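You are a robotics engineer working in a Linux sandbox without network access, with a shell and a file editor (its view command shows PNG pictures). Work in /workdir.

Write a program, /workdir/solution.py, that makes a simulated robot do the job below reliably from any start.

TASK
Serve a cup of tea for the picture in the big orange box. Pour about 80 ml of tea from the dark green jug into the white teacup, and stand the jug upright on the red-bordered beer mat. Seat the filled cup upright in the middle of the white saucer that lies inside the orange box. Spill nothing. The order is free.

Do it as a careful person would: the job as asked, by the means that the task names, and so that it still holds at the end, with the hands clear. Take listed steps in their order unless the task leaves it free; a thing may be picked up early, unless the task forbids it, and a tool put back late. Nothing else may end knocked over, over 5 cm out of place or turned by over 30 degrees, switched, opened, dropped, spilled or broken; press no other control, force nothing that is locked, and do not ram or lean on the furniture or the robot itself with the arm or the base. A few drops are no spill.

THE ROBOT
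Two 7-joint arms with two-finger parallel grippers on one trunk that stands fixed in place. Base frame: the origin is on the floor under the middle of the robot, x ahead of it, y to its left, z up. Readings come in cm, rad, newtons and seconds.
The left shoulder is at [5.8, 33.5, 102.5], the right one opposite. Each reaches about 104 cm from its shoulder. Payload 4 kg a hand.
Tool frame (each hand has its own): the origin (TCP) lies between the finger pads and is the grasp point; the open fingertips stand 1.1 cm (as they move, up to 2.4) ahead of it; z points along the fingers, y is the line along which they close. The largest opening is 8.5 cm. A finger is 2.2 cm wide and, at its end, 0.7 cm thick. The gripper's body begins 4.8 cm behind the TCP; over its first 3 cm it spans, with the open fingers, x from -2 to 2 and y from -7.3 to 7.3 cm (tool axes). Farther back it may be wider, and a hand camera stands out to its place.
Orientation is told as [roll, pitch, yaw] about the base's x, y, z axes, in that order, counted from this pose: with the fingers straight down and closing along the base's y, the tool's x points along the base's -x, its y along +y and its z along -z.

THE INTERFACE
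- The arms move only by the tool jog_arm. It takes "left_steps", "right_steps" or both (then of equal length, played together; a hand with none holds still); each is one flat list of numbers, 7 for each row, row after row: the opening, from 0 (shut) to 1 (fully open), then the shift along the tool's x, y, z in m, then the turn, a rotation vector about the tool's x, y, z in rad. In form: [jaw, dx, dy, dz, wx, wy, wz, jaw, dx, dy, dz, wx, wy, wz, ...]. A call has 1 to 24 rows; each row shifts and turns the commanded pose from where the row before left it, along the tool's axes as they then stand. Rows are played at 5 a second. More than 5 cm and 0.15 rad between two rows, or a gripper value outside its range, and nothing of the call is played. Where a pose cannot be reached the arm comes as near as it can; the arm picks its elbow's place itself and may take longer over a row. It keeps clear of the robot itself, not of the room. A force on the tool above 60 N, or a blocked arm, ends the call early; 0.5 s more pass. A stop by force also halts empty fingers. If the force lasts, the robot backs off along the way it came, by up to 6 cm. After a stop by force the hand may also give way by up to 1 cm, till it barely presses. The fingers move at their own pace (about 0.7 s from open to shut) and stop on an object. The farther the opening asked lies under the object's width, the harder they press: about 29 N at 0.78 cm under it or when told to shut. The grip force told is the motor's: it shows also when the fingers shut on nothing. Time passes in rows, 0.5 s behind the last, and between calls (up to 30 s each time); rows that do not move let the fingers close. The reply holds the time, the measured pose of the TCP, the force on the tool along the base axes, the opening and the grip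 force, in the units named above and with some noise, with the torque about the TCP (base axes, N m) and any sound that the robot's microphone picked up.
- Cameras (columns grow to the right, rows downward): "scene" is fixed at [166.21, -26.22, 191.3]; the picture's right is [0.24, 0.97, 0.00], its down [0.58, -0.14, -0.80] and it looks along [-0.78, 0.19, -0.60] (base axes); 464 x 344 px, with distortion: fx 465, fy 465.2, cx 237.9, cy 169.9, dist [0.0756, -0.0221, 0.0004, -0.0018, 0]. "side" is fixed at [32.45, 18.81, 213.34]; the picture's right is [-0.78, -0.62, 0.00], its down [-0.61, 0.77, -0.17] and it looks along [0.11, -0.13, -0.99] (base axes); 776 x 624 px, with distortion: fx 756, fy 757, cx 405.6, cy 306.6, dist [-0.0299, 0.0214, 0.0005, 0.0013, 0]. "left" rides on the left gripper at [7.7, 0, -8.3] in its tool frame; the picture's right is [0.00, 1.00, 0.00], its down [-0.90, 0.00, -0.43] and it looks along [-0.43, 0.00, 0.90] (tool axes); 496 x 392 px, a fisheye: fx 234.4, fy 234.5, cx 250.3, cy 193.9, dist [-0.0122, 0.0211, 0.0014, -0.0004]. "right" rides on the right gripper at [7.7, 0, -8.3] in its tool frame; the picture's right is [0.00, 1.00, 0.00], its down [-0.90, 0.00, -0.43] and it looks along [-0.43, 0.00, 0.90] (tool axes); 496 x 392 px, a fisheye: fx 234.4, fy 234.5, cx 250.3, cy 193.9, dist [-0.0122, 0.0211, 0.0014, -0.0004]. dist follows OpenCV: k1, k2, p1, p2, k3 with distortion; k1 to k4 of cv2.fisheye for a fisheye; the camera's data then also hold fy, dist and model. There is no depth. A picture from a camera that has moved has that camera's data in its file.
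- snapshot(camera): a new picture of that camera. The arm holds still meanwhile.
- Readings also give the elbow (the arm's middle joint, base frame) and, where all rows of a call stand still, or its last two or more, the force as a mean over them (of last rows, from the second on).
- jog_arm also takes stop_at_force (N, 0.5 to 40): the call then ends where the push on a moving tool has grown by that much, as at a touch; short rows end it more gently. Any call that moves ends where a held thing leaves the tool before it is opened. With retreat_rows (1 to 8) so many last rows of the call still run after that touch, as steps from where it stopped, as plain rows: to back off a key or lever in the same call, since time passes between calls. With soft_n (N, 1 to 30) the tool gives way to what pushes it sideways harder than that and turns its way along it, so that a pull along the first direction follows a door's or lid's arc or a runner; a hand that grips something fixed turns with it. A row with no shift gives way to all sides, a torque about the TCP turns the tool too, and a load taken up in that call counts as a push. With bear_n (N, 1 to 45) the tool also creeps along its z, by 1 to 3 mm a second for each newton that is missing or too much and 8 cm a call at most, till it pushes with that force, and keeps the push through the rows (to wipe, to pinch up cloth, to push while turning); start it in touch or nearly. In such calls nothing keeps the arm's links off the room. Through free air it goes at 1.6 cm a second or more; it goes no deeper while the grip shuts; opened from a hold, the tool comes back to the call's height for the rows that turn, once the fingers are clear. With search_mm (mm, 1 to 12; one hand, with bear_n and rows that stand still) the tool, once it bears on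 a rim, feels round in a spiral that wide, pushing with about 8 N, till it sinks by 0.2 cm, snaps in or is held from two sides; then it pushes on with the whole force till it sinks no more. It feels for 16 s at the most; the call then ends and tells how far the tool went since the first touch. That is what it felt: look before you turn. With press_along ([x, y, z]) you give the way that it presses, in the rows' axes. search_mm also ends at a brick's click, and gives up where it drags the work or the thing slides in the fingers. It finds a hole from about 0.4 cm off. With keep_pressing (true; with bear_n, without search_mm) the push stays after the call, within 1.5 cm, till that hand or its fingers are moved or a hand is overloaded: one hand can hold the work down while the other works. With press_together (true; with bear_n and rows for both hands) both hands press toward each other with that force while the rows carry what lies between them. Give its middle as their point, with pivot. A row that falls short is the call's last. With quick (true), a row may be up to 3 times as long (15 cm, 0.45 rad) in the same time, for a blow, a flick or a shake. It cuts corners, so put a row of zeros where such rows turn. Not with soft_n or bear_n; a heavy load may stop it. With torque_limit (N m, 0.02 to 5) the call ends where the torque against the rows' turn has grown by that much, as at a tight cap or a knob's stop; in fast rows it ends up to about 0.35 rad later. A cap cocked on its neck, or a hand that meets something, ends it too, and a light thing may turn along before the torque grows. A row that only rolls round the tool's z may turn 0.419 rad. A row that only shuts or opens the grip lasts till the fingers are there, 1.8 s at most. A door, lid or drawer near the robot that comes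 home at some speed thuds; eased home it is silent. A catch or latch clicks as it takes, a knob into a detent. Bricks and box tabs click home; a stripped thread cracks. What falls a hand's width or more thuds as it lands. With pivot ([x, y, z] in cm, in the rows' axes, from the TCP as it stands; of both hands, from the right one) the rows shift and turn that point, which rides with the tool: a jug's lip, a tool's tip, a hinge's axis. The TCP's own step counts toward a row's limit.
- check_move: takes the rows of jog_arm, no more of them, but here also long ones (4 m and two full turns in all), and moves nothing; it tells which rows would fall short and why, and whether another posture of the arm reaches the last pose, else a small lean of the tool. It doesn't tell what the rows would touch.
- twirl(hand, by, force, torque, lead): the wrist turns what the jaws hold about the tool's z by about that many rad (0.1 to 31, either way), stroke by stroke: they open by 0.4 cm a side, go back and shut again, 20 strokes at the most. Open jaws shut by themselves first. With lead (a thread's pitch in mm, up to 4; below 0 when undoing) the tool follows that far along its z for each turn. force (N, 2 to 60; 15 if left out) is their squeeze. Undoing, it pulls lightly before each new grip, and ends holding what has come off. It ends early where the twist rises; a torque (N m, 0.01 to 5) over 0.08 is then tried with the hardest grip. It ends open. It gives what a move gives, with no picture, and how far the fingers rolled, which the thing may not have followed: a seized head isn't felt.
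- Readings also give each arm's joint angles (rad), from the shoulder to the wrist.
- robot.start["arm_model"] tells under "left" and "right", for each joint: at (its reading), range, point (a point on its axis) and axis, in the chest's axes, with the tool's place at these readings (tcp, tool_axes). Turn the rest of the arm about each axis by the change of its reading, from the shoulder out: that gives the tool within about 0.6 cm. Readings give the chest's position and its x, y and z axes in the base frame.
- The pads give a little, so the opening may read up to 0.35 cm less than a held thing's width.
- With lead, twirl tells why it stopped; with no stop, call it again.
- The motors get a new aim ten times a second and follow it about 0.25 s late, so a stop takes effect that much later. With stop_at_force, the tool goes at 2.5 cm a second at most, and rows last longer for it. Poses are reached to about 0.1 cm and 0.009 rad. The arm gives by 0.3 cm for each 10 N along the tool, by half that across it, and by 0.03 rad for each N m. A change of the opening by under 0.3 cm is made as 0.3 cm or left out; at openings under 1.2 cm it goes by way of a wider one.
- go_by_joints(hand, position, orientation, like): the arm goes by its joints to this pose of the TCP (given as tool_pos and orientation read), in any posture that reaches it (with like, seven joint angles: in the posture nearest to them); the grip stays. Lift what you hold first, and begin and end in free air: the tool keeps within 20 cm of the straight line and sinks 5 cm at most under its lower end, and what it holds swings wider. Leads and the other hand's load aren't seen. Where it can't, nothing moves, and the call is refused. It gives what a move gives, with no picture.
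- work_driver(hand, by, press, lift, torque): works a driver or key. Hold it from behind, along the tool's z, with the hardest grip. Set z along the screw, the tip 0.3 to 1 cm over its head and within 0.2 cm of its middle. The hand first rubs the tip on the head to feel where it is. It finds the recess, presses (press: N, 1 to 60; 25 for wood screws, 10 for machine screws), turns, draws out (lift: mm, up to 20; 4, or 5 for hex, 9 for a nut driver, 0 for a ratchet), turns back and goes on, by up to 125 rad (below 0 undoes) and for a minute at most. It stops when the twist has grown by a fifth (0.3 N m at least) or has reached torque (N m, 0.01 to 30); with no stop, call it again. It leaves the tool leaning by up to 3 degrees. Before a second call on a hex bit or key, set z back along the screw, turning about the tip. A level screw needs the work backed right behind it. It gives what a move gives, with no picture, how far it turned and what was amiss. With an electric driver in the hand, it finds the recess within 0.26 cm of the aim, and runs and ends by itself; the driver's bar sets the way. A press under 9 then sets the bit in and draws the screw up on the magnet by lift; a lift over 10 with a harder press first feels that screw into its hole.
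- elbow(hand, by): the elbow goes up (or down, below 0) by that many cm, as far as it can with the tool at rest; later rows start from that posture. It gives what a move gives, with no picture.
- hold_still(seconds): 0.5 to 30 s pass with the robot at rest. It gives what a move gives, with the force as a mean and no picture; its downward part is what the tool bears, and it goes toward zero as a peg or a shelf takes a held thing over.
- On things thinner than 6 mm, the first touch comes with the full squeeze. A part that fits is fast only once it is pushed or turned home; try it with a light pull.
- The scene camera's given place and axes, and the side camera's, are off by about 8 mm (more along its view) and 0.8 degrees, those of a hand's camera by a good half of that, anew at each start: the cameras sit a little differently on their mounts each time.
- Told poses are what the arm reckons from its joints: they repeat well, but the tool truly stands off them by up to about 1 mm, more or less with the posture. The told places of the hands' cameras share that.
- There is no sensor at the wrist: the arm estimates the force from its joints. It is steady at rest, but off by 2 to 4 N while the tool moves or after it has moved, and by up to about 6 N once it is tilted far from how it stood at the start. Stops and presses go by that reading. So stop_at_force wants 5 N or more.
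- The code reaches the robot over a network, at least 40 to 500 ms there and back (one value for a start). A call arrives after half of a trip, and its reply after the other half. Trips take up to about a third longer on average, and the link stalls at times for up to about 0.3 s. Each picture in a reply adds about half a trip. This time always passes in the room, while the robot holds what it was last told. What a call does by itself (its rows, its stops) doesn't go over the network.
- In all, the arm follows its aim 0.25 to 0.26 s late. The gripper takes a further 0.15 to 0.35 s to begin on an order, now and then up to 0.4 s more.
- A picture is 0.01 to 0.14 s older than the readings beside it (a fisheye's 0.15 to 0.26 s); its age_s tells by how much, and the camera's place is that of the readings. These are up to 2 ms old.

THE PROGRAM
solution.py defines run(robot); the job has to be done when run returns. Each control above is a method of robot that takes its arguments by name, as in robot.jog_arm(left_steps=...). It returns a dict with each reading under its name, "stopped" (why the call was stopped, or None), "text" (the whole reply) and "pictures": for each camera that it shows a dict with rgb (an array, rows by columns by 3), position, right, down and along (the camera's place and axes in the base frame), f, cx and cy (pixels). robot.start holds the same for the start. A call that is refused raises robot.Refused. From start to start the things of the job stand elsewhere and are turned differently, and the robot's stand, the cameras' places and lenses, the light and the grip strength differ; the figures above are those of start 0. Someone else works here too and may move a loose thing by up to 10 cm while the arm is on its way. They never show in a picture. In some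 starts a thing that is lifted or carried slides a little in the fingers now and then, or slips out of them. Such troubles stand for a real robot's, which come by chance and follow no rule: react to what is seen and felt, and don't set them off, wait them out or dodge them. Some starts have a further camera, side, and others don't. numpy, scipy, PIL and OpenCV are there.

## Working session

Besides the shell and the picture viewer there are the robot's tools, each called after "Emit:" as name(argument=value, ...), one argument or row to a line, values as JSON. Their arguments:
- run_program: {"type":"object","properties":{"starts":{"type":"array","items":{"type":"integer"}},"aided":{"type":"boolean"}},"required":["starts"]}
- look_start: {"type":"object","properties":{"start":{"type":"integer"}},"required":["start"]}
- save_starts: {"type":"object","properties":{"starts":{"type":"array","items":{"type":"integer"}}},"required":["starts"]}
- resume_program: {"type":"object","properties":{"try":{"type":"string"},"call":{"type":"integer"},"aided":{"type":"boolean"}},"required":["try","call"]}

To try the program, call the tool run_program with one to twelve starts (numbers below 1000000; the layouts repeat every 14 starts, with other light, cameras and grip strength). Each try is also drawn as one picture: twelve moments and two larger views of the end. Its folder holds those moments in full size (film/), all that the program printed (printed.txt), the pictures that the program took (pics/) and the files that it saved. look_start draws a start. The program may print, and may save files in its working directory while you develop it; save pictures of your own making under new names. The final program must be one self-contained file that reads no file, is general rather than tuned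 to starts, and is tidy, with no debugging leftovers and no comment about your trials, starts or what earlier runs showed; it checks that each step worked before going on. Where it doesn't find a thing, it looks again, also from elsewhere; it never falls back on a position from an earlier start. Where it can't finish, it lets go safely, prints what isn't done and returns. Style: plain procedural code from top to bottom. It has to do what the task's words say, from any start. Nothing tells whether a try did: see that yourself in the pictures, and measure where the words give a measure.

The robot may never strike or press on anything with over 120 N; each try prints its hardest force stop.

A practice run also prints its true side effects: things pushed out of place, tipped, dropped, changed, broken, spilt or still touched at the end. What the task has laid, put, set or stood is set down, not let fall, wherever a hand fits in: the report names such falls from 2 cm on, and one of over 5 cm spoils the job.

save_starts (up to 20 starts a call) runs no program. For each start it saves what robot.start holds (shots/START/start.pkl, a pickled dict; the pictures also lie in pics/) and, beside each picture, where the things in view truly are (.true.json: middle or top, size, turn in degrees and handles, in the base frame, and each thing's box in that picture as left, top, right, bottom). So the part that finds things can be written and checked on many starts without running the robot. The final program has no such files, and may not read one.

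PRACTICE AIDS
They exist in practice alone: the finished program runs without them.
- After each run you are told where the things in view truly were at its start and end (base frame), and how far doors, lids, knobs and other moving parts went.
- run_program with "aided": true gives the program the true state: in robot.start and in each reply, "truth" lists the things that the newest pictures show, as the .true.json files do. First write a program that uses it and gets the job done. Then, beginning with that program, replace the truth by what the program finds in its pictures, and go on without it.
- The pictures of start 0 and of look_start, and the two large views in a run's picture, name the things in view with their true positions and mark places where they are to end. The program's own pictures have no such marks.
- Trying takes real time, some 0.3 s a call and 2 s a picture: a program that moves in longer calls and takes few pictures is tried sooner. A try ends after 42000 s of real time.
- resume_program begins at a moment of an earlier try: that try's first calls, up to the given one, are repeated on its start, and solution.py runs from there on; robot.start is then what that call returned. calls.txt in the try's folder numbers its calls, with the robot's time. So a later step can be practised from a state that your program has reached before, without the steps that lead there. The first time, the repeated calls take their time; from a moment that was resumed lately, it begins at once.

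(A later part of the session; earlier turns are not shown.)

```bash
cd /workdir && cat src/a_head.py; cat u9.py; ls runs/023_start249 runs/023_start249/film; cat runs/023_start249/printed.txt
```

```text
"""Pour 80 ml of tea, stand the jug on the beer mat and seat the cup on the saucer in the box.

Lengths are in cm and angles in rad, in the robot's base frame. A pose is a 4 x 4 matrix.
A thing's own frame has its origin under the middle of its foot and its x axis toward its handle.
"""
import contextlib
import itertools

import cv2
import numpy as np
from scipy.sparse.csgraph import dijkstra
from scipy.spatial.transform import Rotation

WANTED_ML, ENOUGH_ML, AFTERFLOW_ML = 80.0, 73.0, 2.0
ON_MAT, ON_SAUCER = 1.3, 0.8  # how far off the middle the jug and the cup may seem to stand

# The counter and the box. The box's frame: origin on the counter under the middle of the
# opening that faces the robot, x into the box, y to the left. The box narrows to the back.
COUNTER_Z = 94.0
BOX_DEPTH, BOX_HALF, BOX_BACK_HALF, BOX_WALL = 43.3, 28.4, 20.0, 1.2
BOX_UNDERSIDE, BOX_FLOOR, BOX_TOP = 5.0, 6.4, 44.9

# The things. Profiles give the radius at heights over the foot.
CUP_HEIGHT, CUP_RADIUS = 6.2, 4.05
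ML_PER_CM, EMPTY_DEPTH = 40.0, 5.58
JUG_HEIGHT, JUG_RADIUS, JUG_TAPER = 8.6, 3.65, 0.25
JUG_LIP = np.array([-3.8, 0.0, 8.55])
MAT_SIDE, MAT_HEIGHT = 9.4, 0.2
SAUCER_RADIUS, SAUCER_HEIGHT, SAUCER_WELL = 7.4, 2.4, 0.5

HANDS = ("left", "right")
FINGERS_DOWN = np.diag([-1.0, 1.0, -1.0, 1.0])
CARRY_HEIGHT = 1.5
CHANCE = np.random.default_rng(0)


class Trouble(Exception):
    """A step did not work; the job goes on from a new look if it can."""


# ---------------------------------------------------------------- poses

def other(hand):
    return HANDS[1 - HANDS.index(hand)]


def shift(x=0.0, y=0.0, z=0.0):
    x, y, z = np.broadcast_arrays(x, y, z)
    pose = np.tile(np.eye(4), x.shape + (1, 1))
    pose[..., 0, 3], pose[..., 1, 3], pose[..., 2, 3] = x, y, z
    return pose


def spin(axis, angle):
    """Turn about the x, y or z axis (0, 1 or 2)."""
    pose = np.tile(np.eye(4), np.shape(angle) + (1, 1))
    i, j = (axis + 1) % 3, (axis + 2) % 3
    pose[..., i, i] = pose[..., j, j] = np.cos(angle)
    pose[..., j, i], pose[..., i, j] = np.sin(angle), -np.sin(angle)
    return pose


def upright(x, y, z, yaw):
    return shift(x, y, z) @ spin(2, yaw)


def small_motion(six):
    """Pose from a shift and a rotation vector."""
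    six = np.asarray(six, float)
    pose = shift(*np.moveaxis(six[..., :3], -1, 0))
    pose[..., :3, :3] = Rotation.from_rotvec(six[..., 3:]).as_matrix()
    return pose


def apply(pose, points):
    return points @ np.swapaxes(pose[..., :3, :3], -1, -2) + pose[..., None, :3, 3]


def rotation_vector(turn):
    axis = np.stack([turn[..., 2, 1] - turn[..., 1, 2], turn[..., 0, 2] - turn[..., 2, 0],
                     turn[..., 1, 0] - turn[..., 0, 1]], -1) / 2
    sine = np.linalg.norm(axis, axis=-1, keepdims=True)
    cosine = (turn[..., 0, 0] + turn[..., 1, 1] + turn[..., 2, 2] - 1)[..., None] / 2
    return axis * np.arctan2(sine, cosine) / np.maximum(sine, 1e-12)


def yaw_of(pose):
    return np.arctan2(pose[..., 1, 0], pose[..., 0, 0])


def tilt_of(pose):
    return np.arccos(np.clip(pose[..., 2, 2], -1, 1))


def wrap(angle):
    return (angle + np.pi) % (2 * np.pi) - np.pi


def apart(a, b):
    """Level distance between two poses."""
    return np.linalg.norm(a[..., :2, 3] - b[..., :2, 3], axis=-1)


def leaning_hand(heading, lean):
    """Tool axes with the fingers leaning from straight down toward heading, the camera on top."""
    return spin(2, heading) @ spin(1, -lean) @ spin(2, np.pi) @ FINGERS_DOWN


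def between(a, b, step=1.5, turn=0.06):
    """Poses on the straight way from a (left out) to b."""
    vector = Rotation.from_matrix(a[:3, :3].T @ b[:3, :3]).as_rotvec()
    way = b[:3, 3] - a[:3, 3]
    count = int(max(1, np.ceil(np.linalg.norm(way) / step), np.ceil(np.linalg.norm(vector) / turn)))
    return np.array([shift(*way * k) @ a @ small_motion([0, 0, 0, *vector * k])
                     for k in np.arange(1, count + 1) / count])


# u9.py RUN [tagprefix]: pour pictures with readings
exec(open('dv.py').read())
ims=[];pre=(sys.argv[2:] or ['pour'])[0]
for i,tag,v,p,w,a,W in load(sys.argv[1]):
    if v['fisheye'] and w['held'] and w['held']['thing']=='jug':
        P,s=fit_rim(v,'jug',held_pose(w));off=(np.linalg.inv(held_pose(w))@P)[:3,3]
        print(i,tag[:12],'lean %.0f head %.0f'%(np.degrees(np.arccos(-w['held']['grasp'][2,2])),np.degrees(np.arctan2(*w['held']['grasp'][[1,0],2]))),'tip %.0f w %.2f slid %.1f'%(np.degrees(tilt_of(held_pose(w))),w['width'][w['hand']],a['held']['slid'] if a['held'] else -1),'rim',off,'%.2f'%s,'ml %.0f'%a['ml'],'cup',a['cup'][:2,3])
        if tag.startswith(pre):
            im=draw(p,v,[([(line(JUG_OUTLINE,.5),)],held_pose(w),(0,255,0))],1,.7);cv2.putText(im,'%d tip %.0f ml %.0f'%(i,np.degrees(tilt_of(held_pose(w))),a['ml']),(2,20),0,.6,(0,255,255),2);ims.append(im)
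cv2.imwrite('my/a.png',mont(ims[-12:],3))
runs/023_start249:
calls.txt
film
film.png
log00.pkl
log01.pkl
log02.pkl
pics
printed.txt
solution.py

runs/023_start249/film:
00_0s.png
01_33s.png
02_66s.png
03_106s.png
04_123s.png
05_162s.png
06_200s.png
07_246s.png
08_261s.png
09_276s.png
10_326s.png
11_346s.png
The left hand is to pour the jug.
The left hand is to serve the cup.
Done, with about 78 ml of tea in the cup.
calls 210 pics 81 real 1935
```

```bash
cd /workdir && cat src/c_plan.py
```

```text
# ---------------------------------------------------------------- planning
# A station of a carried thing is (x, y, z, yaw, tip): where its foot would stand if it were not
# tipped, and how far it is tipped about the jug's lip. Plans are a dict of arrays, a row for each.

STAND_OFF = 10.0
CLEAR_HEIGHT = 11.0
PLENTY = 4.0
# The lip while pouring: at each tip, how far it is short of the cup's middle and over its rim.
POUR_TIP = np.radians([0, 15, 30, 50, 70, 86])
POUR_SHORT = [5.6, 3.6, 2.0, 1.6, 1.5, 1.5]
POUR_OVER = [3.85, 4.3, 4.0, 2.9, 2.2, 2.0]
ML_PER_RAD = 230.0
# The cup's way from beside the box into it, in the box's frame.
ROUND_THE_EDGE = np.array([(1.0, 11), (-7.8, 4), (-7.8, -5), (-1.0, -14)]) + [0, BOX_HALF]
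SERVE_HEIGHT = BOX_FLOOR + SAUCER_HEIGHT + CARRY_HEIGHT


def station_of(pose):
    return np.array([*pose[:3, 3], yaw_of(pose), 0.0])


def pose_at(station):
    x, y, z, yaw, tip = np.moveaxis(station, -1, 0)
    return upright(x, y, z, yaw) @ shift(*JUG_LIP) @ spin(1, -tip) @ shift(*-JUG_LIP)


def stations(x, y, z, yaw, tip=0.0):
    return np.stack(np.broadcast_arrays(x, y, z, yaw, tip), -1)


def pour_station(cup, yaw, tip):
    back = np.interp(tip, POUR_TIP, POUR_SHORT) - JUG_LIP[0]
    height = cup[2, 3] + CUP_HEIGHT + np.interp(tip, POUR_TIP, POUR_OVER) - JUG_LIP[2]
    return stations(cup[0, 3] + back * np.cos(yaw), cup[1, 3] + back * np.sin(yaw), height, yaw, tip)


def grasps(name, use):
    """Tool poses in the thing's frame, and what each costs. The fingers keep off handle and spout."""
    if name == "cup":
        choices = [(heading, lean, 3.9, 0.3 + 0.008 * lean, abs(lean - 50) / 50)
                   for lean, ahead, behind in ((15, 60, 135), (32, 60, 150), (44, 60, 165), (58, 60, 999))
                   for heading in range(-180, 180, 15) if abs(heading) <= ahead or abs(heading) >= behind]
    else:
        choices = [(180 + off, lean, height, 0.0, abs(off) / 40 + abs(lean - 33) / 20)
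                   for lean, height in ((27, 5.4), (33, 5.6), (38, 5.9)) for off in (-24, -12, 0, 12, 24)]
        if use != "pour":
            choices += [(180 + off, 12, 5.4, 0.0, 0.5) for off in (-30, 0, 30)]
            choices += [(off, lean, 5.6 - lean / 80, min(lean / 50, 0.6), 0.8)
                        for lean in (10, 30, 45) for off in range(-45, 46, 15)]
    heading, lean, height, back, cost = np.transpose(choices)
    return shift(z=height) @ leaning_hand(np.radians(heading), np.radians(lean)) @ shift(z=-back), cost


def rows_of(plans, rows):
    return {key: value[rows] for key, value in plans.items()}


def merit(plans):
    return plans["room"] - plans["cost"]


def best_of(plans, count):
    """The best plans, but no more than a few of those that differ only in the arm's posture."""
    plans = rows_of(plans, np.argsort(-merit(plans)))
    kind = np.c_[plans["grasp"][:, :3, 2], plans["way"][:, -1]].round(2)
    seen, rank = {}, []
    for key in map(tuple, kind):
        seen[key] = seen.get(key, 0) + 1
        rank.append(seen[key])
    return rows_of(plans, np.argsort(np.array(rank) * 1.0 - merit(plans))[:count])


def follow(world, hand, plans, tools, touching, held=False):
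    """Move each plan's arm through its row of tool poses; keep the plans that have room all the way."""
    things = tools @ np.linalg.inv(plans["grasp"])[:, None] if held else None
    plans = dict(plans, room=np.minimum(plans["room"], hand_room(world, tools, touching, things).min(1)),
                 row=np.arange(len(tools)))
    for step in range(tools.shape[1]):
        plans = rows_of(plans, plans["room"] > world["margin"])
        goal, joints = tools[plans["row"], step], plans["joints"]
        for _ in range(2):
            joints = joints + joint_step(world["arms"][hand], joints, goal)
        room, tool = arm_room(world, hand, joints)
        jump = np.abs(joints - plans["joints"]).max(1)
        plans["room"] = np.min([plans["room"], room, 12 - 20 * jump, 10 - 20 * miss(tool, goal)], 0)
        plans["joints"] = joints
    del plans["row"]
    return rows_of(plans, plans["room"] > world["margin"])


def spread(way, step=3.0, turn=0.16):
    """Stations in small steps along rows of ways, the first station left out."""
    parts = []
    for k in range(way.shape[1] - 1):
        leg = way[:, k + 1] - way[:, k]
        size = np.maximum(np.linalg.norm(leg[:, :3], axis=1) / step, np.abs(leg[:, 3:]).max(1) / turn)
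        count = int(np.ceil(size.max(initial=1)))
        parts.append(way[:, k, None] + leg[:, None] * (np.arange(1, count + 1) / count)[:, None])
    return np.concatenate(parts, 1)


def carry_on(world, hand, name, plans, way):
    """Lengthen each plan by its row of further stations."""
    tools = pose_at(spread(np.concatenate([plans["way"][:, -1:], way], 1))) @ plans["grasp"][:, None]
    return follow(world, hand, dict(plans, way=np.concatenate([plans["way"], way], 1)), tools, name, True)


def carry_low(world, hand, name, plans, goal):
    """Lengthen each plan by a level way to its goal station, round whatever stands between."""
    here = plans["way"][:, -1]
    across = (goal - here)[:, [1, 0]] * [1, -1]
    across /= np.linalg.norm(across, axis=1, keepdims=True) + 1e-6
    best, via = np.full(len(here), -np.inf), (here + goal) / 2
    for aside in (0, 6, -6, 12, -12, 19, -19):
        rows = np.flatnonzero(best < PLENTY - abs(aside) / 6)
        trial = (here + goal)[rows] / 2 + np.pad(aside * across[rows], ((0, 0), (0, 3)))
        things = pose_at(spread(np.stack([here[rows], trial, goal[rows]], 1), 4.0, 0.4))
        room = hand_room(world, things @ plans["grasp"][rows, None], name, things).min(1)
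        off_counter = np.maximum(-apply(np.linalg.inv(world["box"]), trial[:, :3])[:, 0], 0)
        score = np.minimum(room, PLENTY) - abs(aside) / 6 - off_counter / 3 - 100 * (room < world["margin"])
        via[rows[score > best[rows]]] = trial[score > best[rows]]
        best[rows] = np.maximum(best[rows], score)
    length = np.linalg.norm((via - here)[:, :2], axis=1) + np.linalg.norm((goal - via)[:, :2], axis=1)
    plans = dict(plans, cost=plans["cost"] + length / 60 + np.abs(goal - here)[:, 3] / 4)
    return carry_on(world, hand, name, rows_of(plans, best > -50), np.stack([via, goal], 1)[best > -50])


def with_turns(plans, step=0.3, count=12):
    """Each plan once for every yaw that the thing may be turned to, and those yaws."""
    turns = np.arange(-count, count + 1) * step
    plans = rows_of(plans, np.repeat(np.arange(len(plans["room"])), len(turns)))
    return plans, plans["way"][:, -1, 3] + np.resize(turns, len(plans["room"]))


def backing_off(tools):
    """Rows of poses in which the hand draws back along its fingers, then rises over the height of the things."""
    back = tools[:, None] @ shift(z=-np.linspace(0, STAND_OFF, 5)[1:])
    rise = np.maximum(COUNTER_Z + CLEAR_HEIGHT + 2.5 - back[:, -1:, 2, 3], 0)
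    return np.concatenate([back, shift(z=rise * [0.5, 1.0]) @ back[:, -1:]], 1)


def plan_pick(world, hand, name, use):
    """Ways to take the thing and lift it a little; "first" is the posture at the stand-off."""
    choices, cost = grasps(name, use)
    tools = world[name] @ choices
    which, joints = postures(world["arms"][hand], tools, world["joints"][hand])
    plans = {"grasp": choices[which], "cost": cost[which], "joints": joints, "taking": joints,
             "room": np.full(len(which), PLENTY), "way": np.tile(station_of(world[name]), (len(which), 1, 1))}
    plans = follow(world, hand, plans, backing_off(tools[which]), name)
    plans["first"], plans["joints"] = plans["joints"], plans.pop("taking")
    plans["cost"] = plans["cost"] + np.abs(plans["first"] - world["joints"][hand]).max(1) / 8
    plans = carry_on(world, hand, name, plans, plans["way"] + [0, 0, CARRY_HEIGHT, 0, 0])
    return dict(plans, way=plans["way"][:, 1:])


def plan_from_hand(world, hand, grasp):
    """The one plan that begins with the thing as it is held now."""
    here = station_of(world["tool"][hand] @ np.linalg.inv(grasp))
    return {"grasp": grasp[None], "cost": np.zeros(1), "joints": world["joints"][hand][None],
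            "room": np.full(1, PLENTY), "way": here[None, None]}


def plan_pour(world, hand, plans):
    """Go on to the cup, tip the jug over it as far as may be needed, and right it again."""
    plans, yaw = with_turns(plans)
    plans = best_of(carry_low(world, hand, "jug", plans, pour_station(world["cup"], yaw, 0.0)), 400)
    plans["righted"] = plans["joints"]
    plans = carry_on(world, hand, "jug", plans, pour_station(world["cup"], plans["way"][:, -1, 3, None], POUR_TIP[1:]))
    plans["joints"], plans["way"] = plans.pop("righted"), plans["way"][:, :1 - len(POUR_TIP)]
    return plans


def plan_release(world, hand, name, plans, z):
    """Go on down to that height, let go and back off."""
    down = plans["way"][:, -1:].copy()
    down[..., 2] = z
    plans = carry_on(world, hand, name, plans, down)
    return follow(world, hand, plans, backing_off(pose_at(plans["way"][:, -1]) @ plans["grasp"]), name)


def plan_put(world, hand, name, plans, place, turned=None):
    """Go on to a place (x, y, z) on the counter and stand the thing there, turned any way unless a yaw is given."""
    plans, yaw = with_turns(plans)
    if turned is not None:
        near = np.abs(wrap(yaw - turned)) < 0.2
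        plans, yaw = rows_of(plans, near), (yaw + wrap(turned - yaw))[near]
    plans = carry_low(world, hand, name, plans, stations(place[0], place[1], place[2] + CARRY_HEIGHT, yaw))
    return plan_release(world, hand, name, plans, place[2])


def plan_seat(world, hand, plans, seat, corners=()):
    """Go on by these corners to the seat, turning the cup on each leg as needed, and let go there."""
    for corner in [*corners, seat[:2]]:
        plans, yaw = with_turns(best_of(plans, 100), 0.3, 2)
        plans["cost"] = plans["cost"] + np.abs(yaw - plans["way"][:, -1, 3]) / 3
        plans = carry_on(world, hand, "cup", plans, stations(*corner, COUNTER_Z + SERVE_HEIGHT, yaw)[:, None])
    return plan_release(world, hand, "cup", plans, seat[2])


def levelled(arm, paths, grasp, places=None):
    """The postures near these paths in which the held thing stands upright, at those places if any are given."""
    joints, grasp = paths.reshape(-1, 7), grasp.repeat(paths.shape[1], 0)
    for _ in range(2 if places is None else 6):
        thing = forward(arm, joints)[0] @ np.linalg.inv(grasp)
        goal = upright(*(thing[:, :3, 3] if places is None else places.reshape(-1, 3)).T, yaw_of(thing)) @ grasp
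        joints = joints + np.clip(joint_step(arm, joints, goal, 3e-3), -0.4, 0.4)
    return joints.reshape(paths.shape)


def path_room(world, hand, paths, grasp):
    """Spare room along paths of the joints on which the cup is carried upright."""
    joints = (paths[:, :-1, None] + np.diff(paths, axis=1)[:, :, None] * [[1 / 3], [2 / 3], [1]]).reshape(-1, 7)
    room, tool = arm_room(world, hand, joints)
    cup = tool @ np.linalg.inv(grasp).repeat(len(joints) // len(paths), 0)
    room = np.minimum(room, hand_room(world, tool, "cup", cup))
    room = np.minimum(room, np.minimum(5 - 25 * tilt_of(cup), cup[:, 2, 3] - COUNTER_Z - SERVE_HEIGHT + 2))
    places = cup[:, :3, 3].reshape(len(paths), -1, 3)
    strides = np.linalg.norm(np.diff(places, axis=1, prepend=places[:, :1]), axis=2)
    return np.minimum(room.reshape(len(paths), -1), 14 - 2 * strides)


def plan_detour(world, hand, plans, seat, side):
    """Go on to the seat by the joints, past the robot's own body. Straight paths are bent till one has room."""
    if not len(plans["room"]):
        return plans
    arm, count = world["arms"][hand], 400
    kinds, kind = np.unique(plans["grasp"], axis=0, return_inverse=True)
    over = stations(*seat[:2], COUNTER_Z + SERVE_HEIGHT, CHANCE.uniform(-np.pi, np.pi, 600))
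    which, joints = postures(arm, pose_at(over) @ kinds[np.arange(600) % len(kinds)], world["joints"][hand], 4)
    ends = {"grasp": kinds[which % len(kinds)], "kind": which % len(kinds), "joints": joints, "over": joints,
            "way": over[which, None], "room": np.full(len(which), PLENTY)}
    ends = plan_release(world, hand, "cup", ends, seat[2])
    first, last = np.nonzero(kind.reshape(-1, 1) == ends["kind"])
    length = np.linalg.norm(plans["joints"][first] - ends["over"][last], axis=1)
    pairs = np.argsort(length * CHANCE.uniform(1, 2, len(length)))[:count]
    plans, ends = rows_of(plans, first[pairs]), rows_of(ends, last[pairs])
    if not len(pairs):
        return plans
    part = np.linspace(0, 1, 11)[:, None]
    plans.update(path=plans["joints"][:, None] + (ends["over"] - plans["joints"])[:, None] * part,
                 way=np.concatenate([plans["way"], ends["way"]], 1), room=np.minimum(plans["room"], ends["room"]),
                 cost=plans["cost"] + 3, rating=np.full(len(pairs), -np.inf), least=np.zeros(len(pairs)))
    here, edge = plans["way"][0, -3, :3], apply(world["box"], np.array([[-9.0, side * BOX_HALF, SERVE_HEIGHT]]))[0]
    there = ends["way"][0, 0, :3]
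    bulge = edge - (here + there) / 2 + CHANCE.uniform(0, 30, (len(pairs), 1, 1)) * [0, 0, 1]
    places = here + (there - here) * part + 4 * part * (1 - part) * bulge
    plans["path"][:, 1:-1] = levelled(arm, plans["path"], plans["grasp"], places)[:, 1:-1]
    for turn in range(64):
        size = (len(plans["room"]), 1, 1)
        window = np.exp(-((part - CHANCE.uniform(0, 1, size)) / CHANCE.uniform(0.1, 0.5, size)) ** 2)
        trial = plans["path"] + window * CHANCE.normal(size=size[:2] + (7,)) * CHANCE.uniform(0.02, 0.3, size)
        trial[:, 1:-1] = levelled(arm, 0.8 * trial[:, 1:-1] + 0.1 * (trial[:, :-2] + trial[:, 2:]), plans["grasp"])
        trial[:, ::10] = plans["path"][:, ::10]
        room = path_room(world, hand, trial, plans["grasp"])
        rating = np.minimum(room - 2, 0).sum(1) + room.min(1) - np.square(np.diff(trial, axis=1)).sum((1, 2))
        better = rating > plans["rating"]
        for key, value in (("path", trial), ("rating", rating), ("least", room.min(1))):
            plans[key][better] = value[better]
        if turn % 8 == 7:
            plans = rows_of(plans, np.resize(np.argsort(-plans["rating"])[:max(count >> 2 + turn // 8, 4)], 160))
    plans["room"] = np.minimum(plans["room"], plans["least"])
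    return rows_of(plans, plans["room"] > world["margin"])


def plan_serve(world, hand, plans, seat):
    """Go on round the box's front edge, low if there is room for that, and seat the cup."""
    if not len(plans["room"]):
        return plans
    here = plans["way"][0, -1]
    x, y, z = apply(np.linalg.inv(world["box"]), here[None, :3])[0]
    corners = apply(world["box"], np.c_[ROUND_THE_EDGE * [1, np.sign(y)], np.zeros(4)])[:, :2]
    if x > 0 and abs(y) > BOX_HALF and z < SERVE_HEIGHT:
        turned, yaw = with_turns(best_of(plans, 60), 0.3, 9)
        turned = carry_low(world, hand, "cup", turned, stations(*corners[0], here[2], yaw))
        served = plan_seat(world, hand, turned, seat, corners)
    else:
        ahead = (ROUND_THE_EDGE[:, 1] < abs(y) - 1) & (x < 0)
        served = plan_seat(world, hand, plans, seat, [here[:2], *corners[ahead]])
    if len(served["room"]):
        return served
    raised = plans["way"][:, -1:].copy()
    raised[..., 2] = max(here[2], COUNTER_Z + SERVE_HEIGHT)
    return plan_detour(world, hand, carry_on(world, hand, "cup", plans, raised), seat, np.sign(y))


def goal_of(world, job):
    """Where (x, y, z) the foot of the job's thing is to stand."""
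    if job["onto"] is None:
        return job["place"]
    return world[job["onto"]][:3, 3] + [0, 0, MAT_HEIGHT if job["onto"] == "mat" else SAUCER_WELL]


def plan_job(world, hand, job, plans):
    """Go on from the lifted thing to the end of the job."""
    if job["use"] == "serve":
        return plan_serve(world, hand, plans, goal_of(world, job))
    plans = best_of(plans, 60)
    if job["use"] == "pour":
        plans = best_of(plan_pour(world, hand, plans), 40)
    return plan_put(world, hand, job["thing"], plans, goal_of(world, job), job.get("yaw"))


def choose(plans):
    """The best of the plans, or None."""
    return rows_of(plans, np.argmax(merit(plans))) if len(plans["room"]) else None


def wants_tea(world):
    return world["ml"] < ENOUGH_ML and world["tipped"] < POUR_TIP[-1]


def next_goal(world):
    """What is to be done next, or None."""
    if wants_tea(world):
        return {"thing": "jug", "use": "pour", "onto": "mat"}
    if apart(world["jug"], world["mat"]) > ON_MAT:
        return {"thing": "jug", "use": "move", "onto": "mat"}
    if apart(world["cup"], world["saucer"]) > ON_SAUCER:
        return {"thing": "cup", "use": "serve", "onto": "saucer"}
    return None


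def parking(world, hand):
    """A folded posture that is swung away from the counter, the trunk and the other arm."""
    joints = np.array([(turn, -0.2, 0.0, 1.55, 0.0, 1.75, 0.0) for turn in np.linspace(-2.8, 2.8, 57)])
    room, tool = arm_room(dict(world, joints={}), hand, joints)
    behind = -apply(np.linalg.inv(world["box"]), tool[:, :3, 3])[:, 0]
    outward = tool[:, 1, 3] * np.sign(world["arms"][hand]["points"][0, 1])
    return joints[np.argmax(behind + 0.8 * outward - 100 * (np.minimum(room, hand_room(world, tool)) < 2))]


def left_to(world, hand):
    """The world as it will be once the other arm is parked."""
    return dict(world, joints={hand: world["joints"][hand], other(hand): parking(world, other(hand))})


def with_hand(world, job):
    """The job with the hand that does it best and that hand's plan, or None."""
    found = []
    for hand in HANDS:
        free = left_to(world, hand)
        plan = choose(plan_job(free, hand, job, plan_pick(free, hand, job["thing"], job["use"])))
        found += [dict(job, hand=hand, plan=plan)] if plan else []
    return max(found, key=lambda option: merit(option["plan"]), default=None)


def direct_job(world):
    """A job that meets the next goal. If the hand that pours cannot reach the mat, it puts the jug back."""
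    goal = next_goal(world)
    job = with_hand(world, goal)
    if job is None and goal["use"] == "pour":
        return with_hand(world, dict(goal, onto=None, place=world["jug"][:3, 3]))
    return job


def rearrangements(world):
    """Jobs that stand the cup or the jug on a free spot near by, the nearest spots first."""
    side = np.sign((np.linalg.inv(world["box"]) @ world["jug"])[1, 3])
    spots = world["box"] @ shift(*(np.array(list(itertools.product((4, 12, 20), range(40, 73, 8)))) * [1, side]).T)
    free = {hand: left_to(world, hand) for hand in HANDS}
    picks = {(name, hand): best_of(plan_pick(free[hand], hand, name, "move"), 30) for name in BALLS for hand in HANDS}
    options = [(apart(spot, world[name]) + 8 * (name == "jug"), name, spot)
               for name, beside in (("cup", "jug"), ("jug", "cup"))
               for spot in spots if min(apart(spot, world[beside]) - 3, apart(spot, world["mat"])) > 11]
    for _, name, spot in sorted(options, key=lambda option: option[0]):
        job = {"thing": name, "use": "move", "onto": None, "place": spot[:3, 3]}
        for hand in HANDS:
            plans = plan_put(free[hand], hand, name, picks[name, hand], job["place"])
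            for _ in range(1 if name == "cup" else 4):
                plan = choose(plans)
                if plan:
                    yield dict(job, hand=hand, plan=plan, yaw=plan["way"][-1, 3])
                    plans = rows_of(plans, np.abs(wrap(plans["way"][:, -1, 3] - plan["way"][-1, 3])) > 0.8)


def next_job(world):
    """The job to do now: straight for the next goal, else one that makes that possible with room to spare."""
    for margin in (0.6, 0.0):
        job = direct_job(dict(world, margin=margin))
        if job:
            return job
        for job in rearrangements(dict(world, margin=margin)):
            if direct_job({**world, "margin": 2 * margin, job["thing"]: pose_at(job["plan"]["way"][-1])}):
                return job
    world["lost"] |= {"jug", "cup"}
    raise Trouble(f"the arms find no way to handle the {next_goal(world)['thing']}")


def plan_lift(world, hand, rise, touching):
    """Tool poses in which the open hand rises by that much: straight up at first, then aslant if the arm needs that."""
    (x, y), z = np.mgrid[-1:2, -1:2].reshape(2, 9, 1), np.linspace(0, rise, 9)[1:]
    aside = np.maximum(z - 4.5, 0)
    tools = shift(x * aside, y * aside, z) @ world["tool"][hand]
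    plans = {"tools": tools, "joints": np.tile(world["joints"][hand], (9, 1)), "room": np.zeros(9),
             "cost": np.hypot(x, y)[:, 0]}
    return choose(follow(dict(world, margin=-np.inf), hand, plans, tools, touching))["tools"]


def plan_vantage(world, hand, target, leans, distance):
    """Postures from which the hand's camera sees the target past the box, and how good each is."""
    heading, lean = (np.radians(values.ravel()) for values in np.meshgrid(np.arange(0, 360, 20), leans))
    tools = shift(*target) @ leaning_hand(heading, lean) @ shift(z=-distance)
    clear = np.flatnonzero(line_of_sight(world, (tools @ world["seat"][hand])[:, :3, 3], target + [0, 0, 4]) > 4)
    which, joints = postures(world["arms"][hand], tools[clear], world["joints"][hand])
    room, tool = arm_room(world, hand, joints)
    room = np.minimum(room, hand_room(world, tool))
    cost = np.abs(joints - world["joints"][hand]).max(1) / 2 + 4 * np.abs(lean[clear][which] - np.radians(leans[0]))
    return joints[room > 1.5], (np.minimum(room, 5) - cost)[room > 1.5]


def joint_route(world, hand, goal, spare=0.5):
    """Postures through which the empty hand gets to the goal posture in straight lines of its joints.

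    They are sought round the straight line, and on the way by which the arm came.
    """
    arm, start = world["arms"][hand], world["joints"][hand]

    def room_at(joints):
        room, tool = arm_room(world, hand, joints)
        lowest = (apply(tool, HAND_BALLS[:, :3])[..., 2] - HAND_BALLS[:, 3]).min(1)
        return np.minimum(np.minimum(room, hand_room(world, tool) / 2 - 1.0), lowest - COUNTER_Z - CLEAR_HEIGHT + 1)

    def is_clear(a, b):
        part = np.linspace(0, 1, int(np.abs(b - a).max() / 0.025) + 2)[:, None]
        joints = a + (b - a) * part
        needed = np.minimum(spare, np.min([room - 0.3 + 5 * np.abs(joints - end).max(1) for end, room in ends], 0))
        return (room_at(joints) >= needed).all()

    ends = [(end, room_at(end[None])[0]) for end in (start, goal)]
    if is_clear(start, goal):
        return [goal]
    visited = np.array(world["visited"][hand][-16:-1] or [start])
    for count, tries in ((300, 600), (60, 600), (1200, 2000)):
        nodes = start + (goal - start) * CHANCE.uniform(-0.1, 1.1, (count, 1)).clip(0, 1)
        nodes = np.clip(nodes + CHANCE.normal(size=(count, 7)) * CHANCE.uniform(0.1, 0.9, (count, 1)),
                        arm["low"] + 0.15, arm["high"] - 0.15)
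        nodes = nodes[room_at(nodes) > spare + 0.5][:count // 3]
        nodes = np.r_[[start, goal], visited[room_at(visited) > spare], nodes]
        lengths = np.linalg.norm((nodes[:, None] - nodes) * [1.5, 1.5, 1, 1, 0.7, 0.7, 0.5], axis=2) ** 1.2 + 0.3
        clear = set()
        for _ in range(tries):
            before = dijkstra(lengths, indices=1, return_predecessors=True)[1]
            route = [0]
            while route[-1] > 1 or len(route) == 1:
                route.append(before[route[-1]])
            if route[-1] < 0:
                break
            for a, b in zip(route, route[1:]):
                if (a, b) not in clear and not is_clear(nodes[a], nodes[b]):
                    lengths[a, b] = lengths[b, a] = 0
                    break
                clear.add((a, b))
            else:
                return list(nodes[route[1:]])
    return None
```

```bash
cd /workdir && cat src/d_move.py; cat dv.py; cat tl.py; OMP_NUM_THREADS=1 python tl.py 023_start249 80 210 all | cut -c1-200 | head -140
```

```text
# ---------------------------------------------------------------- moving

OPEN, SHUT = 1.0, 0.0


def take_in(world, reply):
    """Note the readings of a reply."""
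    for hand in HANDS:
        if hand + "_tool_pos" in reply:
            tool = shift(*reply[hand + "_tool_pos"])
            tool[:3, :3] = Rotation.from_euler("xyz", reply[hand + "_orientation"]).as_matrix()
            world["tool"][hand] = tool @ FINGERS_DOWN
            world["joints"][hand] = np.array(reply[hand + "_joint angles"])
            world["width"][hand] = reply[hand + "_width"]
            if all(np.abs(world["joints"][hand] - last).max() > 0.05 for last in world["visited"][hand][-1:]):
                world["visited"][hand].append(world["joints"][hand])
    if reply.get("heard"):
        print("Heard:", reply["heard"])
    return reply


def play(robot, world, hand, poses, **options):
    """Move the tool through the poses, a row for each. Returns why it was stopped, or None."""
    for first in range(0, len(poses), 24):
        rows, last = [], world["tool"][hand]
        for pose in poses[first:first + 24]:
            step = np.linalg.inv(last) @ pose
            rows += [world["jaw"][hand], *(step[:3, 3] / 100), *rotation_vector(step)]
            last = pose
        reply = take_in(world, robot.jog_arm(**{hand + "_steps": [float(x) for x in rows]}, **options))
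        if reply["stopped"]:
            return reply["stopped"]
        if miss(world["tool"][hand], last) > 2.0:
            raise Trouble(f"the {hand} hand fell short of its aim")
    return None


def glide(robot, world, hand, poses, step=1.5, turn=0.06, **options):
    """Move the tool in straight lines through the poses, if the arm has room for that."""
    rows, last = [], world["tool"][hand]
    for pose in poses:
        rows += list(between(last, pose, step, turn))
        last = pose
    stopped = play(robot, world, hand, rows, **options)
    if stopped:
        raise Trouble(f"the {hand} hand was stopped: {stopped}")


def set_jaw(robot, world, hand, opening):
    world["jaw"][hand] = opening
    play(robot, world, hand, [world["tool"][hand]] * 5)


def swing(robot, world, hand, end):
    """Bring the arm to a posture in a straight line of its joints; in short steps, so that it keeps to that line."""
    begin = world["joints"][hand]
    places = forward(world["arms"][hand], np.linspace(begin, end, 21))[0][:, :3, 3]
    sweep = 20 * np.linalg.norm(np.diff(places, axis=0), axis=1).max()
    count = int(np.ceil(max(np.abs(end - begin).max() / 0.5, sweep / 18)))
    for k in range(1, count + 1):
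        joints = begin + (end - begin) * k / count
        (tool,), (points,), _ = forward(world["arms"][hand], joints[None])
        angles = Rotation.from_matrix((tool @ FINGERS_DOWN)[:3, :3]).as_euler("xyz")
        reply = take_in(world, robot.go_by_joints(hand=hand, position=tool[:3, 3].tolist(),
                                                  orientation=angles.tolist(), like=joints.tolist()))
        if reply["stopped"] or np.linalg.norm(reply[hand + "_elbow"] - points[3]) > 3.5:
            raise Trouble(f"the {hand} arm did not reach its posture: {reply['stopped']}")


def travel(robot, world, hand, goal):
    """Bring the empty hand to a posture, round whatever is in the way: widely if it can, and anew if refused."""
    for spare in (3.0, 1.5, 0.5, -0.2, -0.8):
        route = joint_route(world, hand, goal, spare)
        if route:
            with contextlib.suppress(robot.Refused):
                for end in route:
                    swing(robot, world, hand, end)
                return
    raise Trouble(f"no clear way for the {hand} arm")


def draw_back(robot, world, hand):
    """Draw a hand that is close to the box straight away from it, by the way on which it gets clear soonest."""
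    way, heading = np.meshgrid(np.arange(13.0), np.arange(16) * np.pi / 8)
    tools = shift(way * np.cos(heading), way * np.sin(heading)) @ world["tool"][hand]
    gaps = gap_to_box(world["box"], apply(tools, HAND_BALLS[:, :3])) - HAND_BALLS[:, 3]
    lack = np.square(np.minimum(gaps - 6, 0)).sum(-1)
    best = lack.sum(1).argmin()
    if lack[best, 0] > 0:
        glide(robot, world, hand, [tools[best, lack[best].argmin()]], step=0.8)


def park(robot, world, hand):
    if np.abs(parking(world, hand) - world["joints"][hand]).max() > 0.25:
        travel(robot, world, hand, parking(world, hand))
# dev helpers for vision
import glob
for f in sorted(glob.glob('src/[a-y]_*.py')): exec(open(f).read())
exec(open('devlib.py').read())
from mont import mont
def getlog(run): return sum([pickle.load(open(f,'rb')) for f in sorted(glob.glob(f'runs/{run}/log*.pkl'))],[])
def tool_of(r,h):
    t=shift(*r[h+'_tool_pos']);t[:3,:3]=Rotation.from_euler('xyz',r[h+'_orientation']).as_matrix();return t@FINGERS_DOWN
def snaps(run):
    "(index,tag,camera,picture,last readings,truth dict)"
    L=getlog(run);T={};out=[];R={}
    for i,(n,t,k,r) in enumerate(L):
        if 'left_tool_pos' in r or 'right_tool_pos' in r: R={**R,**{a:b for a,b in r.items() if a!='pictures'}}
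        T={**T,**{x['name']:x for x in r.get('truth') or []}}
        for c,p in (r.get('pictures') or {}).items(): out.append((i,t or n,c,p,R,T))
    return out
def draw(pic,view,items,z=1,gamma=0.7):
    im=cv2.resize((((pic['rgb'][...,::-1]/255.)**gamma)*255).astype(np.uint8),None,fx=z,fy=z,interpolation=cv2.INTER_CUBIC)
    for cues,pose,col in items:
        for (P,_),*_ in cues:
            u,v=project(view,apply(np.linalg.inv(view['eye'])@pose,P))
            for a,b in zip(u,v): cv2.circle(im,(int(((a+.5)*z-.5)*8),int(((b+.5)*z-.5)*8)),6,col,-1,cv2.LINE_AA,3)
    return im
def calib(S,h):
    vs=[]
    for i,t,c,p,R,T in S:
        if c==h and R[h+'_width']>8.4 and not t.endswith((' at','open','near')):
            v=read_view(p);v['eye']=np.linalg.inv(tool_of(R,h))@v['eye'];vs.append(v)
    return camera_error(vs[-5:]),vs
def cview(x,E):
    i,t,c,p,R,T=x;v=read_view(p)
    if c in HANDS: v['eye']=tool_of(R,c)@np.linalg.inv(E[c])@np.linalg.inv(tool_of(R,c))@v['eye']
    return v
def rect(v,P,z,half,px=400,g=0.6):
    a=np.linspace(-half,half,px);X=np.stack(np.broadcast_arrays(a[None],-a[:,None],z),-1)
    col=np.exp(colour_at(v,apply(np.linalg.inv(v['eye'])@P,X)))-10
    im=np.ascontiguousarray((np.clip(np.nan_to_num(col)/255,0,1)**g*255).astype(np.uint8)[...,::-1])
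    for x in range(-int(half),int(half)+1):
        for y in range(-int(half),int(half)+1):
            cv2.circle(im,(round((x+half)/(2*half)*(px-1)),round((y+half)/(2*half)*(px-1))),2 if x*y==0 else 1,(255,255,0),-1)
    return im
def robot_balls(d,arms):
    B=[arms['left']['trunk']]
    for h in HANDS:
        _,pts,_=forward(arms[h],np.array(d[h+'_joint angles'])[None])
        B+=[np.c_[link_centres(pts)[0],ARM_BALLS[:,3]],np.c_[apply(tool_of(d,h),HAND_BALLS[:,:3]),HAND_BALLS[:,3]]]
    return np.concatenate(B)
def load(run):
    "snapshots: (index,tag,view corrected anew,picture,world before,world after,true things)"
    L=getlog(run);T={};out=[];w0=begin(type('R',(),{'start':L[0][3]}))
    for i,(n,tag,k,r,w) in enumerate(L[:-1]):
        T.update({x['name']:x for x in r.get('truth') or []})
        if n=='snapshot':
            c=k['camera'];p=r['pictures'][c];v=read_view(p);a=L[i+1][4];v['cam']=c;v['fresh']=set(true_things({x['name']:x for x in r.get('truth') or []}))
            if c in HANDS: v['eye']=v['eye']@np.linalg.inv(w0['seat'][c])@w0['true_seat'][c]
            out.append((i,tag,v,p,dict(w,arms=w0['arms']),dict(a,arms=w0['arms']),true_things(T)))
    return out
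exec(open('dv.py').read())
L=getlog(sys.argv[1]);a,b=(int(x) for x in (sys.argv[2:4] or (0,9999)));T={};t=0
for i,(n,tag,k,r,w) in enumerate(L[:-1]):
    T.update({x['name']:x for x in r.get('truth') or []});t=r.get('time_s',t)
    if not a<=i<b: continue
    o=''
    if n=='snapshot':
        W=true_things(T);v=L[i+1][4];held=(v.get('held') or {}).get('thing')
        for m in ('jug','cup','mat','saucer','box'):
            if m in v and m in W and m!=held: o+=' %s %.1f,%.1f,%d'%(m[0]+'?'*(m in v['lost']),*(v[m]-W[m])[:2,3],np.degrees(wrap(yaw_of(v[m])-yaw_of(W[m]))) if m in('jug','cup','box') else 0)
        o+=' ml %.0f tip %.0f'%(v['ml'],np.degrees(v['tipped']))
        if held: o+=' slid %.1f w %.2f'%(v['held']['slid'],v['width'][v['hand']])
    if n=='snapshot' or r['stopped'] or len(sys.argv)>4: print(i,t,n[:4],tag,r['stopped'] or '',o)
80 122.5 snap carry/look_round   ml 0 tip 0 slid 0.0 w 6.60
81 125.0 jog_ carry  
82 125.0 snap carry/look_round/check_box/fixed_view   ml 0 tip 0 slid 0.0 w 6.60
83 125.0 snap carry/look_round   ml 0 tip 0 slid 0.0 w 6.60
84 127.8 jog_ carry  
85 127.8 snap carry/look_round/check_box/fixed_view   ml 0 tip 0 slid 0.0 w 6.60
86 127.8 snap carry/look_round   ml 0 tip 0 slid 0.0 w 6.60
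87 129.4 jog_ pour/tip_jug  
88 132.6 jog_ pour/tip_jug  
89 132.6 snap pour   ml 0 tip 32 slid 0.0 w 6.60
90 135.9 jog_ pour/tip_jug  
91 138.5 hold pour  
92 138.5 snap pour   ml 0 tip 40 slid 0.0 w 6.60
93 141.6 jog_ pour/tip_jug  
94 144.2 hold pour  
95 144.2 snap pour   ml 0 tip 47 slid 0.0 w 6.60
96 147.6 jog_ pour/tip_jug  
97 150.2 hold pour  
98 150.2 snap pour   ml 0 tip 55 slid 0.0 w 6.60
99 153.4 jog_ pour/tip_jug  
100 156.2 hold pour  
101 156.2 snap pour   ml 0 tip 62 slid 0.0 w 6.55
102 159.2 jog_ pour/tip_jug  
103 161.8 hold pour  
104 161.8 snap pour   ml 39 tip 69 slid 0.0 w 6.55
105 164.8 jog_ pour/tip_jug  
106 167.4 hold pour  
107 167.4 snap pour   ml 71 tip 70 slid 0.0 w 6.55
108 169.0 jog_ pour/tip_jug  
109 171.6 hold pour  
110 171.6 snap pour   ml 82 tip 70 slid 0.0 w 6.55
111 177.8 jog_ pour/tip_jug  
112 180.0 jog_ pour/tip_jug  
113 181.6 hold pour  
114 181.6 snap pour   ml 78 tip 70 slid 0.0 w 6.55
115 181.6 snap carry/look_round/check_box/fixed_view   ml 78 tip 70 slid 0.0 w 6.55
116 181.6 snap carry/look_round   ml 78 tip 70 slid 0.0 w 6.55
117 185.2 jog_ carry  
118 185.2 snap carry/look_round/check_box/fixed_view   ml 78 tip 70 slid 0.0 w 6.55
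119 185.2 snap carry/look_round   ml 78 tip 70 slid 0.0 w 6.55
120 187.9 jog_ carry  
121 187.9 snap carry/look_round/check_box/fixed_view   ml 78 tip 70 slid 0.0 w 6.55
122 187.9 snap carry/look_round   ml 78 tip 70 slid 0.0 w 6.55
123 189.9 jog_ put  
124 191.6 hold put/set_down/still_holds  
125 195.0 jog_ put/set_down stopped in row 14 (left hand): the force on the tool changed by as much as was asked; the commanded pose now lies on the row's line, as far along as the tool got 
126 197.0 jog_ put/set_down/set_jaw  
127 200.0 jog_ put  
128 200.0 snap put   ml 78 tip 70
129 212.6 go_b pick/travel/swing  
130 214.3 go_b pick/travel/swing  
131 216.0 go_b pick/travel/swing  
132 217.8 go_b pick/travel/swing  
133 219.4 go_b pick/travel/swing  
134 221.2 go_b pick/travel/swing  
135 222.8 go_b pick/travel/swing  
136 224.6 go_b pick/travel/swing  
137 226.3 go_b pick/travel/swing  
138 228.0 go_b pick/travel/swing  
139 228.0 snap pick/look_round/check_box/fixed_view   ml 78 tip 70
140 228.0 snap pick/look_round   ml 78 tip 70
141 230.7 jog_ pick  
142 233.6 jog_ pick  
143 233.6 snap pick   ml 78 tip 70
144 237.1 jog_ pick  
145 239.4 jog_ pick/set_jaw  
146 239.4 snap pick   ml 78 tip 70 slid 0.0 w 8.00
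147 241.9 jog_ pick  
148 241.9 snap carry/look_round/check_box/fixed_view   ml 78 tip 70 slid 0.0 w 8.00
149 241.9 snap carry/look_round   ml 78 tip 70 slid 0.0 w 8.00
150 245.7 jog_ carry  
151 245.7 snap carry/look_round/check_box/fixed_view   ml 78 tip 70 slid 0.0 w 8.00
152 245.7 snap carry/look_round   ml 78 tip 70 slid 0.0 w 8.00
153 248.5 go_b carry/swing  
154 248.5 snap carry/look_round/check_box/fixed_view   ml 78 tip 70 slid 0.0 w 8.00
155 248.5 snap carry/look_round   ml 78 tip 70 slid 0.0 w 8.00
156 251.1 go_b carry/swing  
157 251.1 snap carry/look_round/check_box/fixed_view   ml 78 tip 70 slid 0.0 w 8.00
158 251.1 snap carry/look_round   ml 78 tip 70 slid 0.0 w 8.00
159 254.1 go_b carry/swing  
160 254.1 snap carry/look_round/check_box/fixed_view   ml 78 tip 70 slid 0.0 w 8.00
161 254.1 snap carry/look_round   ml 78 tip 70 slid 0.0 w 8.00
162 257.1 go_b carry/swing  
163 257.1 snap carry/look_round/check_box/fixed_view   ml 78 tip 70 slid 0.0 w 8.00
164 257.1 snap carry/look_round   ml 78 tip 70 slid 0.0 w 8.00
165 260.8 go_b carry/swing  
166 260.8 snap carry/look_round/check_box/fixed_view   ml 78 tip 70 slid 0.0 w 8.00
167 260.8 snap carry/look_round   ml 78 tip 70 slid 0.0 w 8.00
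168 264.5 go_b carry/swing  
169 264.5 snap carry/look_round/check_box/fixed_view   ml 78 tip 70 slid 0.0 w 8.00
170 264.5 snap carry/look_round   ml 78 tip 70 slid 0.0 w 8.00
171 267.9 go_b carry/swing  
172 267.9 snap carry/look_round/check_box/fixed_view   ml 78 tip 70 slid 0.0 w 8.00
173 267.9 snap carry/look_round   ml 78 tip 70 slid 0.5 w 8.00
174 271.7 go_b carry/swing  
175 271.7 snap carry/look_round/check_box/fixed_view   ml 78 tip 70 slid 0.5 w 8.00
176 271.7 snap carry/look_round   ml 78 tip 70 slid 1.1 w 8.00
177 275.8 jog_ carry  
178 275.8 snap carry/look_round/check_box/fixed_view   ml 78 tip 70 slid 1.1 w 8.00
179 275.8 snap carry/look_round   ml 78 tip 70 slid 1.1 w 8.00
180 279.3 jog_ carry  
181 279.3 snap carry/look_round/check_box/fixed_view   ml 78 tip 70 slid 1.1 w 8.00
182 279.3 snap carry/look_round   ml 78 tip 70 slid 1.1 w 8.00
183 282.7 jog_ put  
184 284.3 hold put/set_down/still_holds  
185 288.2 jog_ put/set_down stopped in row 17 (left hand): the force on the tool changed by as much as was asked; the commanded pose now lies on the row's line, as far along as the tool got 
186 290.5 jog_ put/set_down/set_jaw  
187 293.3 jog_ put  
188 293.3 snap put   ml 78 tip 70
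189 314.1 go_b survey/look_at/travel/swing  
190 316.4 go_b survey/look_at/travel/swing  
191 318.1 go_b survey/look_at/travel/swing  
192 319.7 go_b survey/look_at/travel/swing  
193 321.3 go_b survey/look_at/travel/swing  
194 323.4 go_b survey/look_at/travel/swing  
195 325.4 go_b survey/look_at/travel/swing  
196 325.4 snap survey/look_at/look_round/check_box/fixed_view   ml 78 tip 70
197 325.4 snap survey/look_at/look_round   ml 78 tip 70
198 327.5 go_b look_back/look_at/travel/swing  
199 327.5 snap look_back/look_at/look_round/check_box/fixed_view   ml 78 tip 70
200 327.5 snap look_back/look_at/look_round   ml 78 tip 70
201 330.6 go_b park/travel/swing  
202 332.7 go_b park/travel/swing  
203 334.7 go_b park/travel/swing  
204 336.8 go_b park/travel/swing  
205 338.8 go_b park/travel/swing  
206 340.8 go_b park/travel/swing  
207 343.5 go_b park/travel/swing  
208 345.5 go_b park/travel/swing  
```

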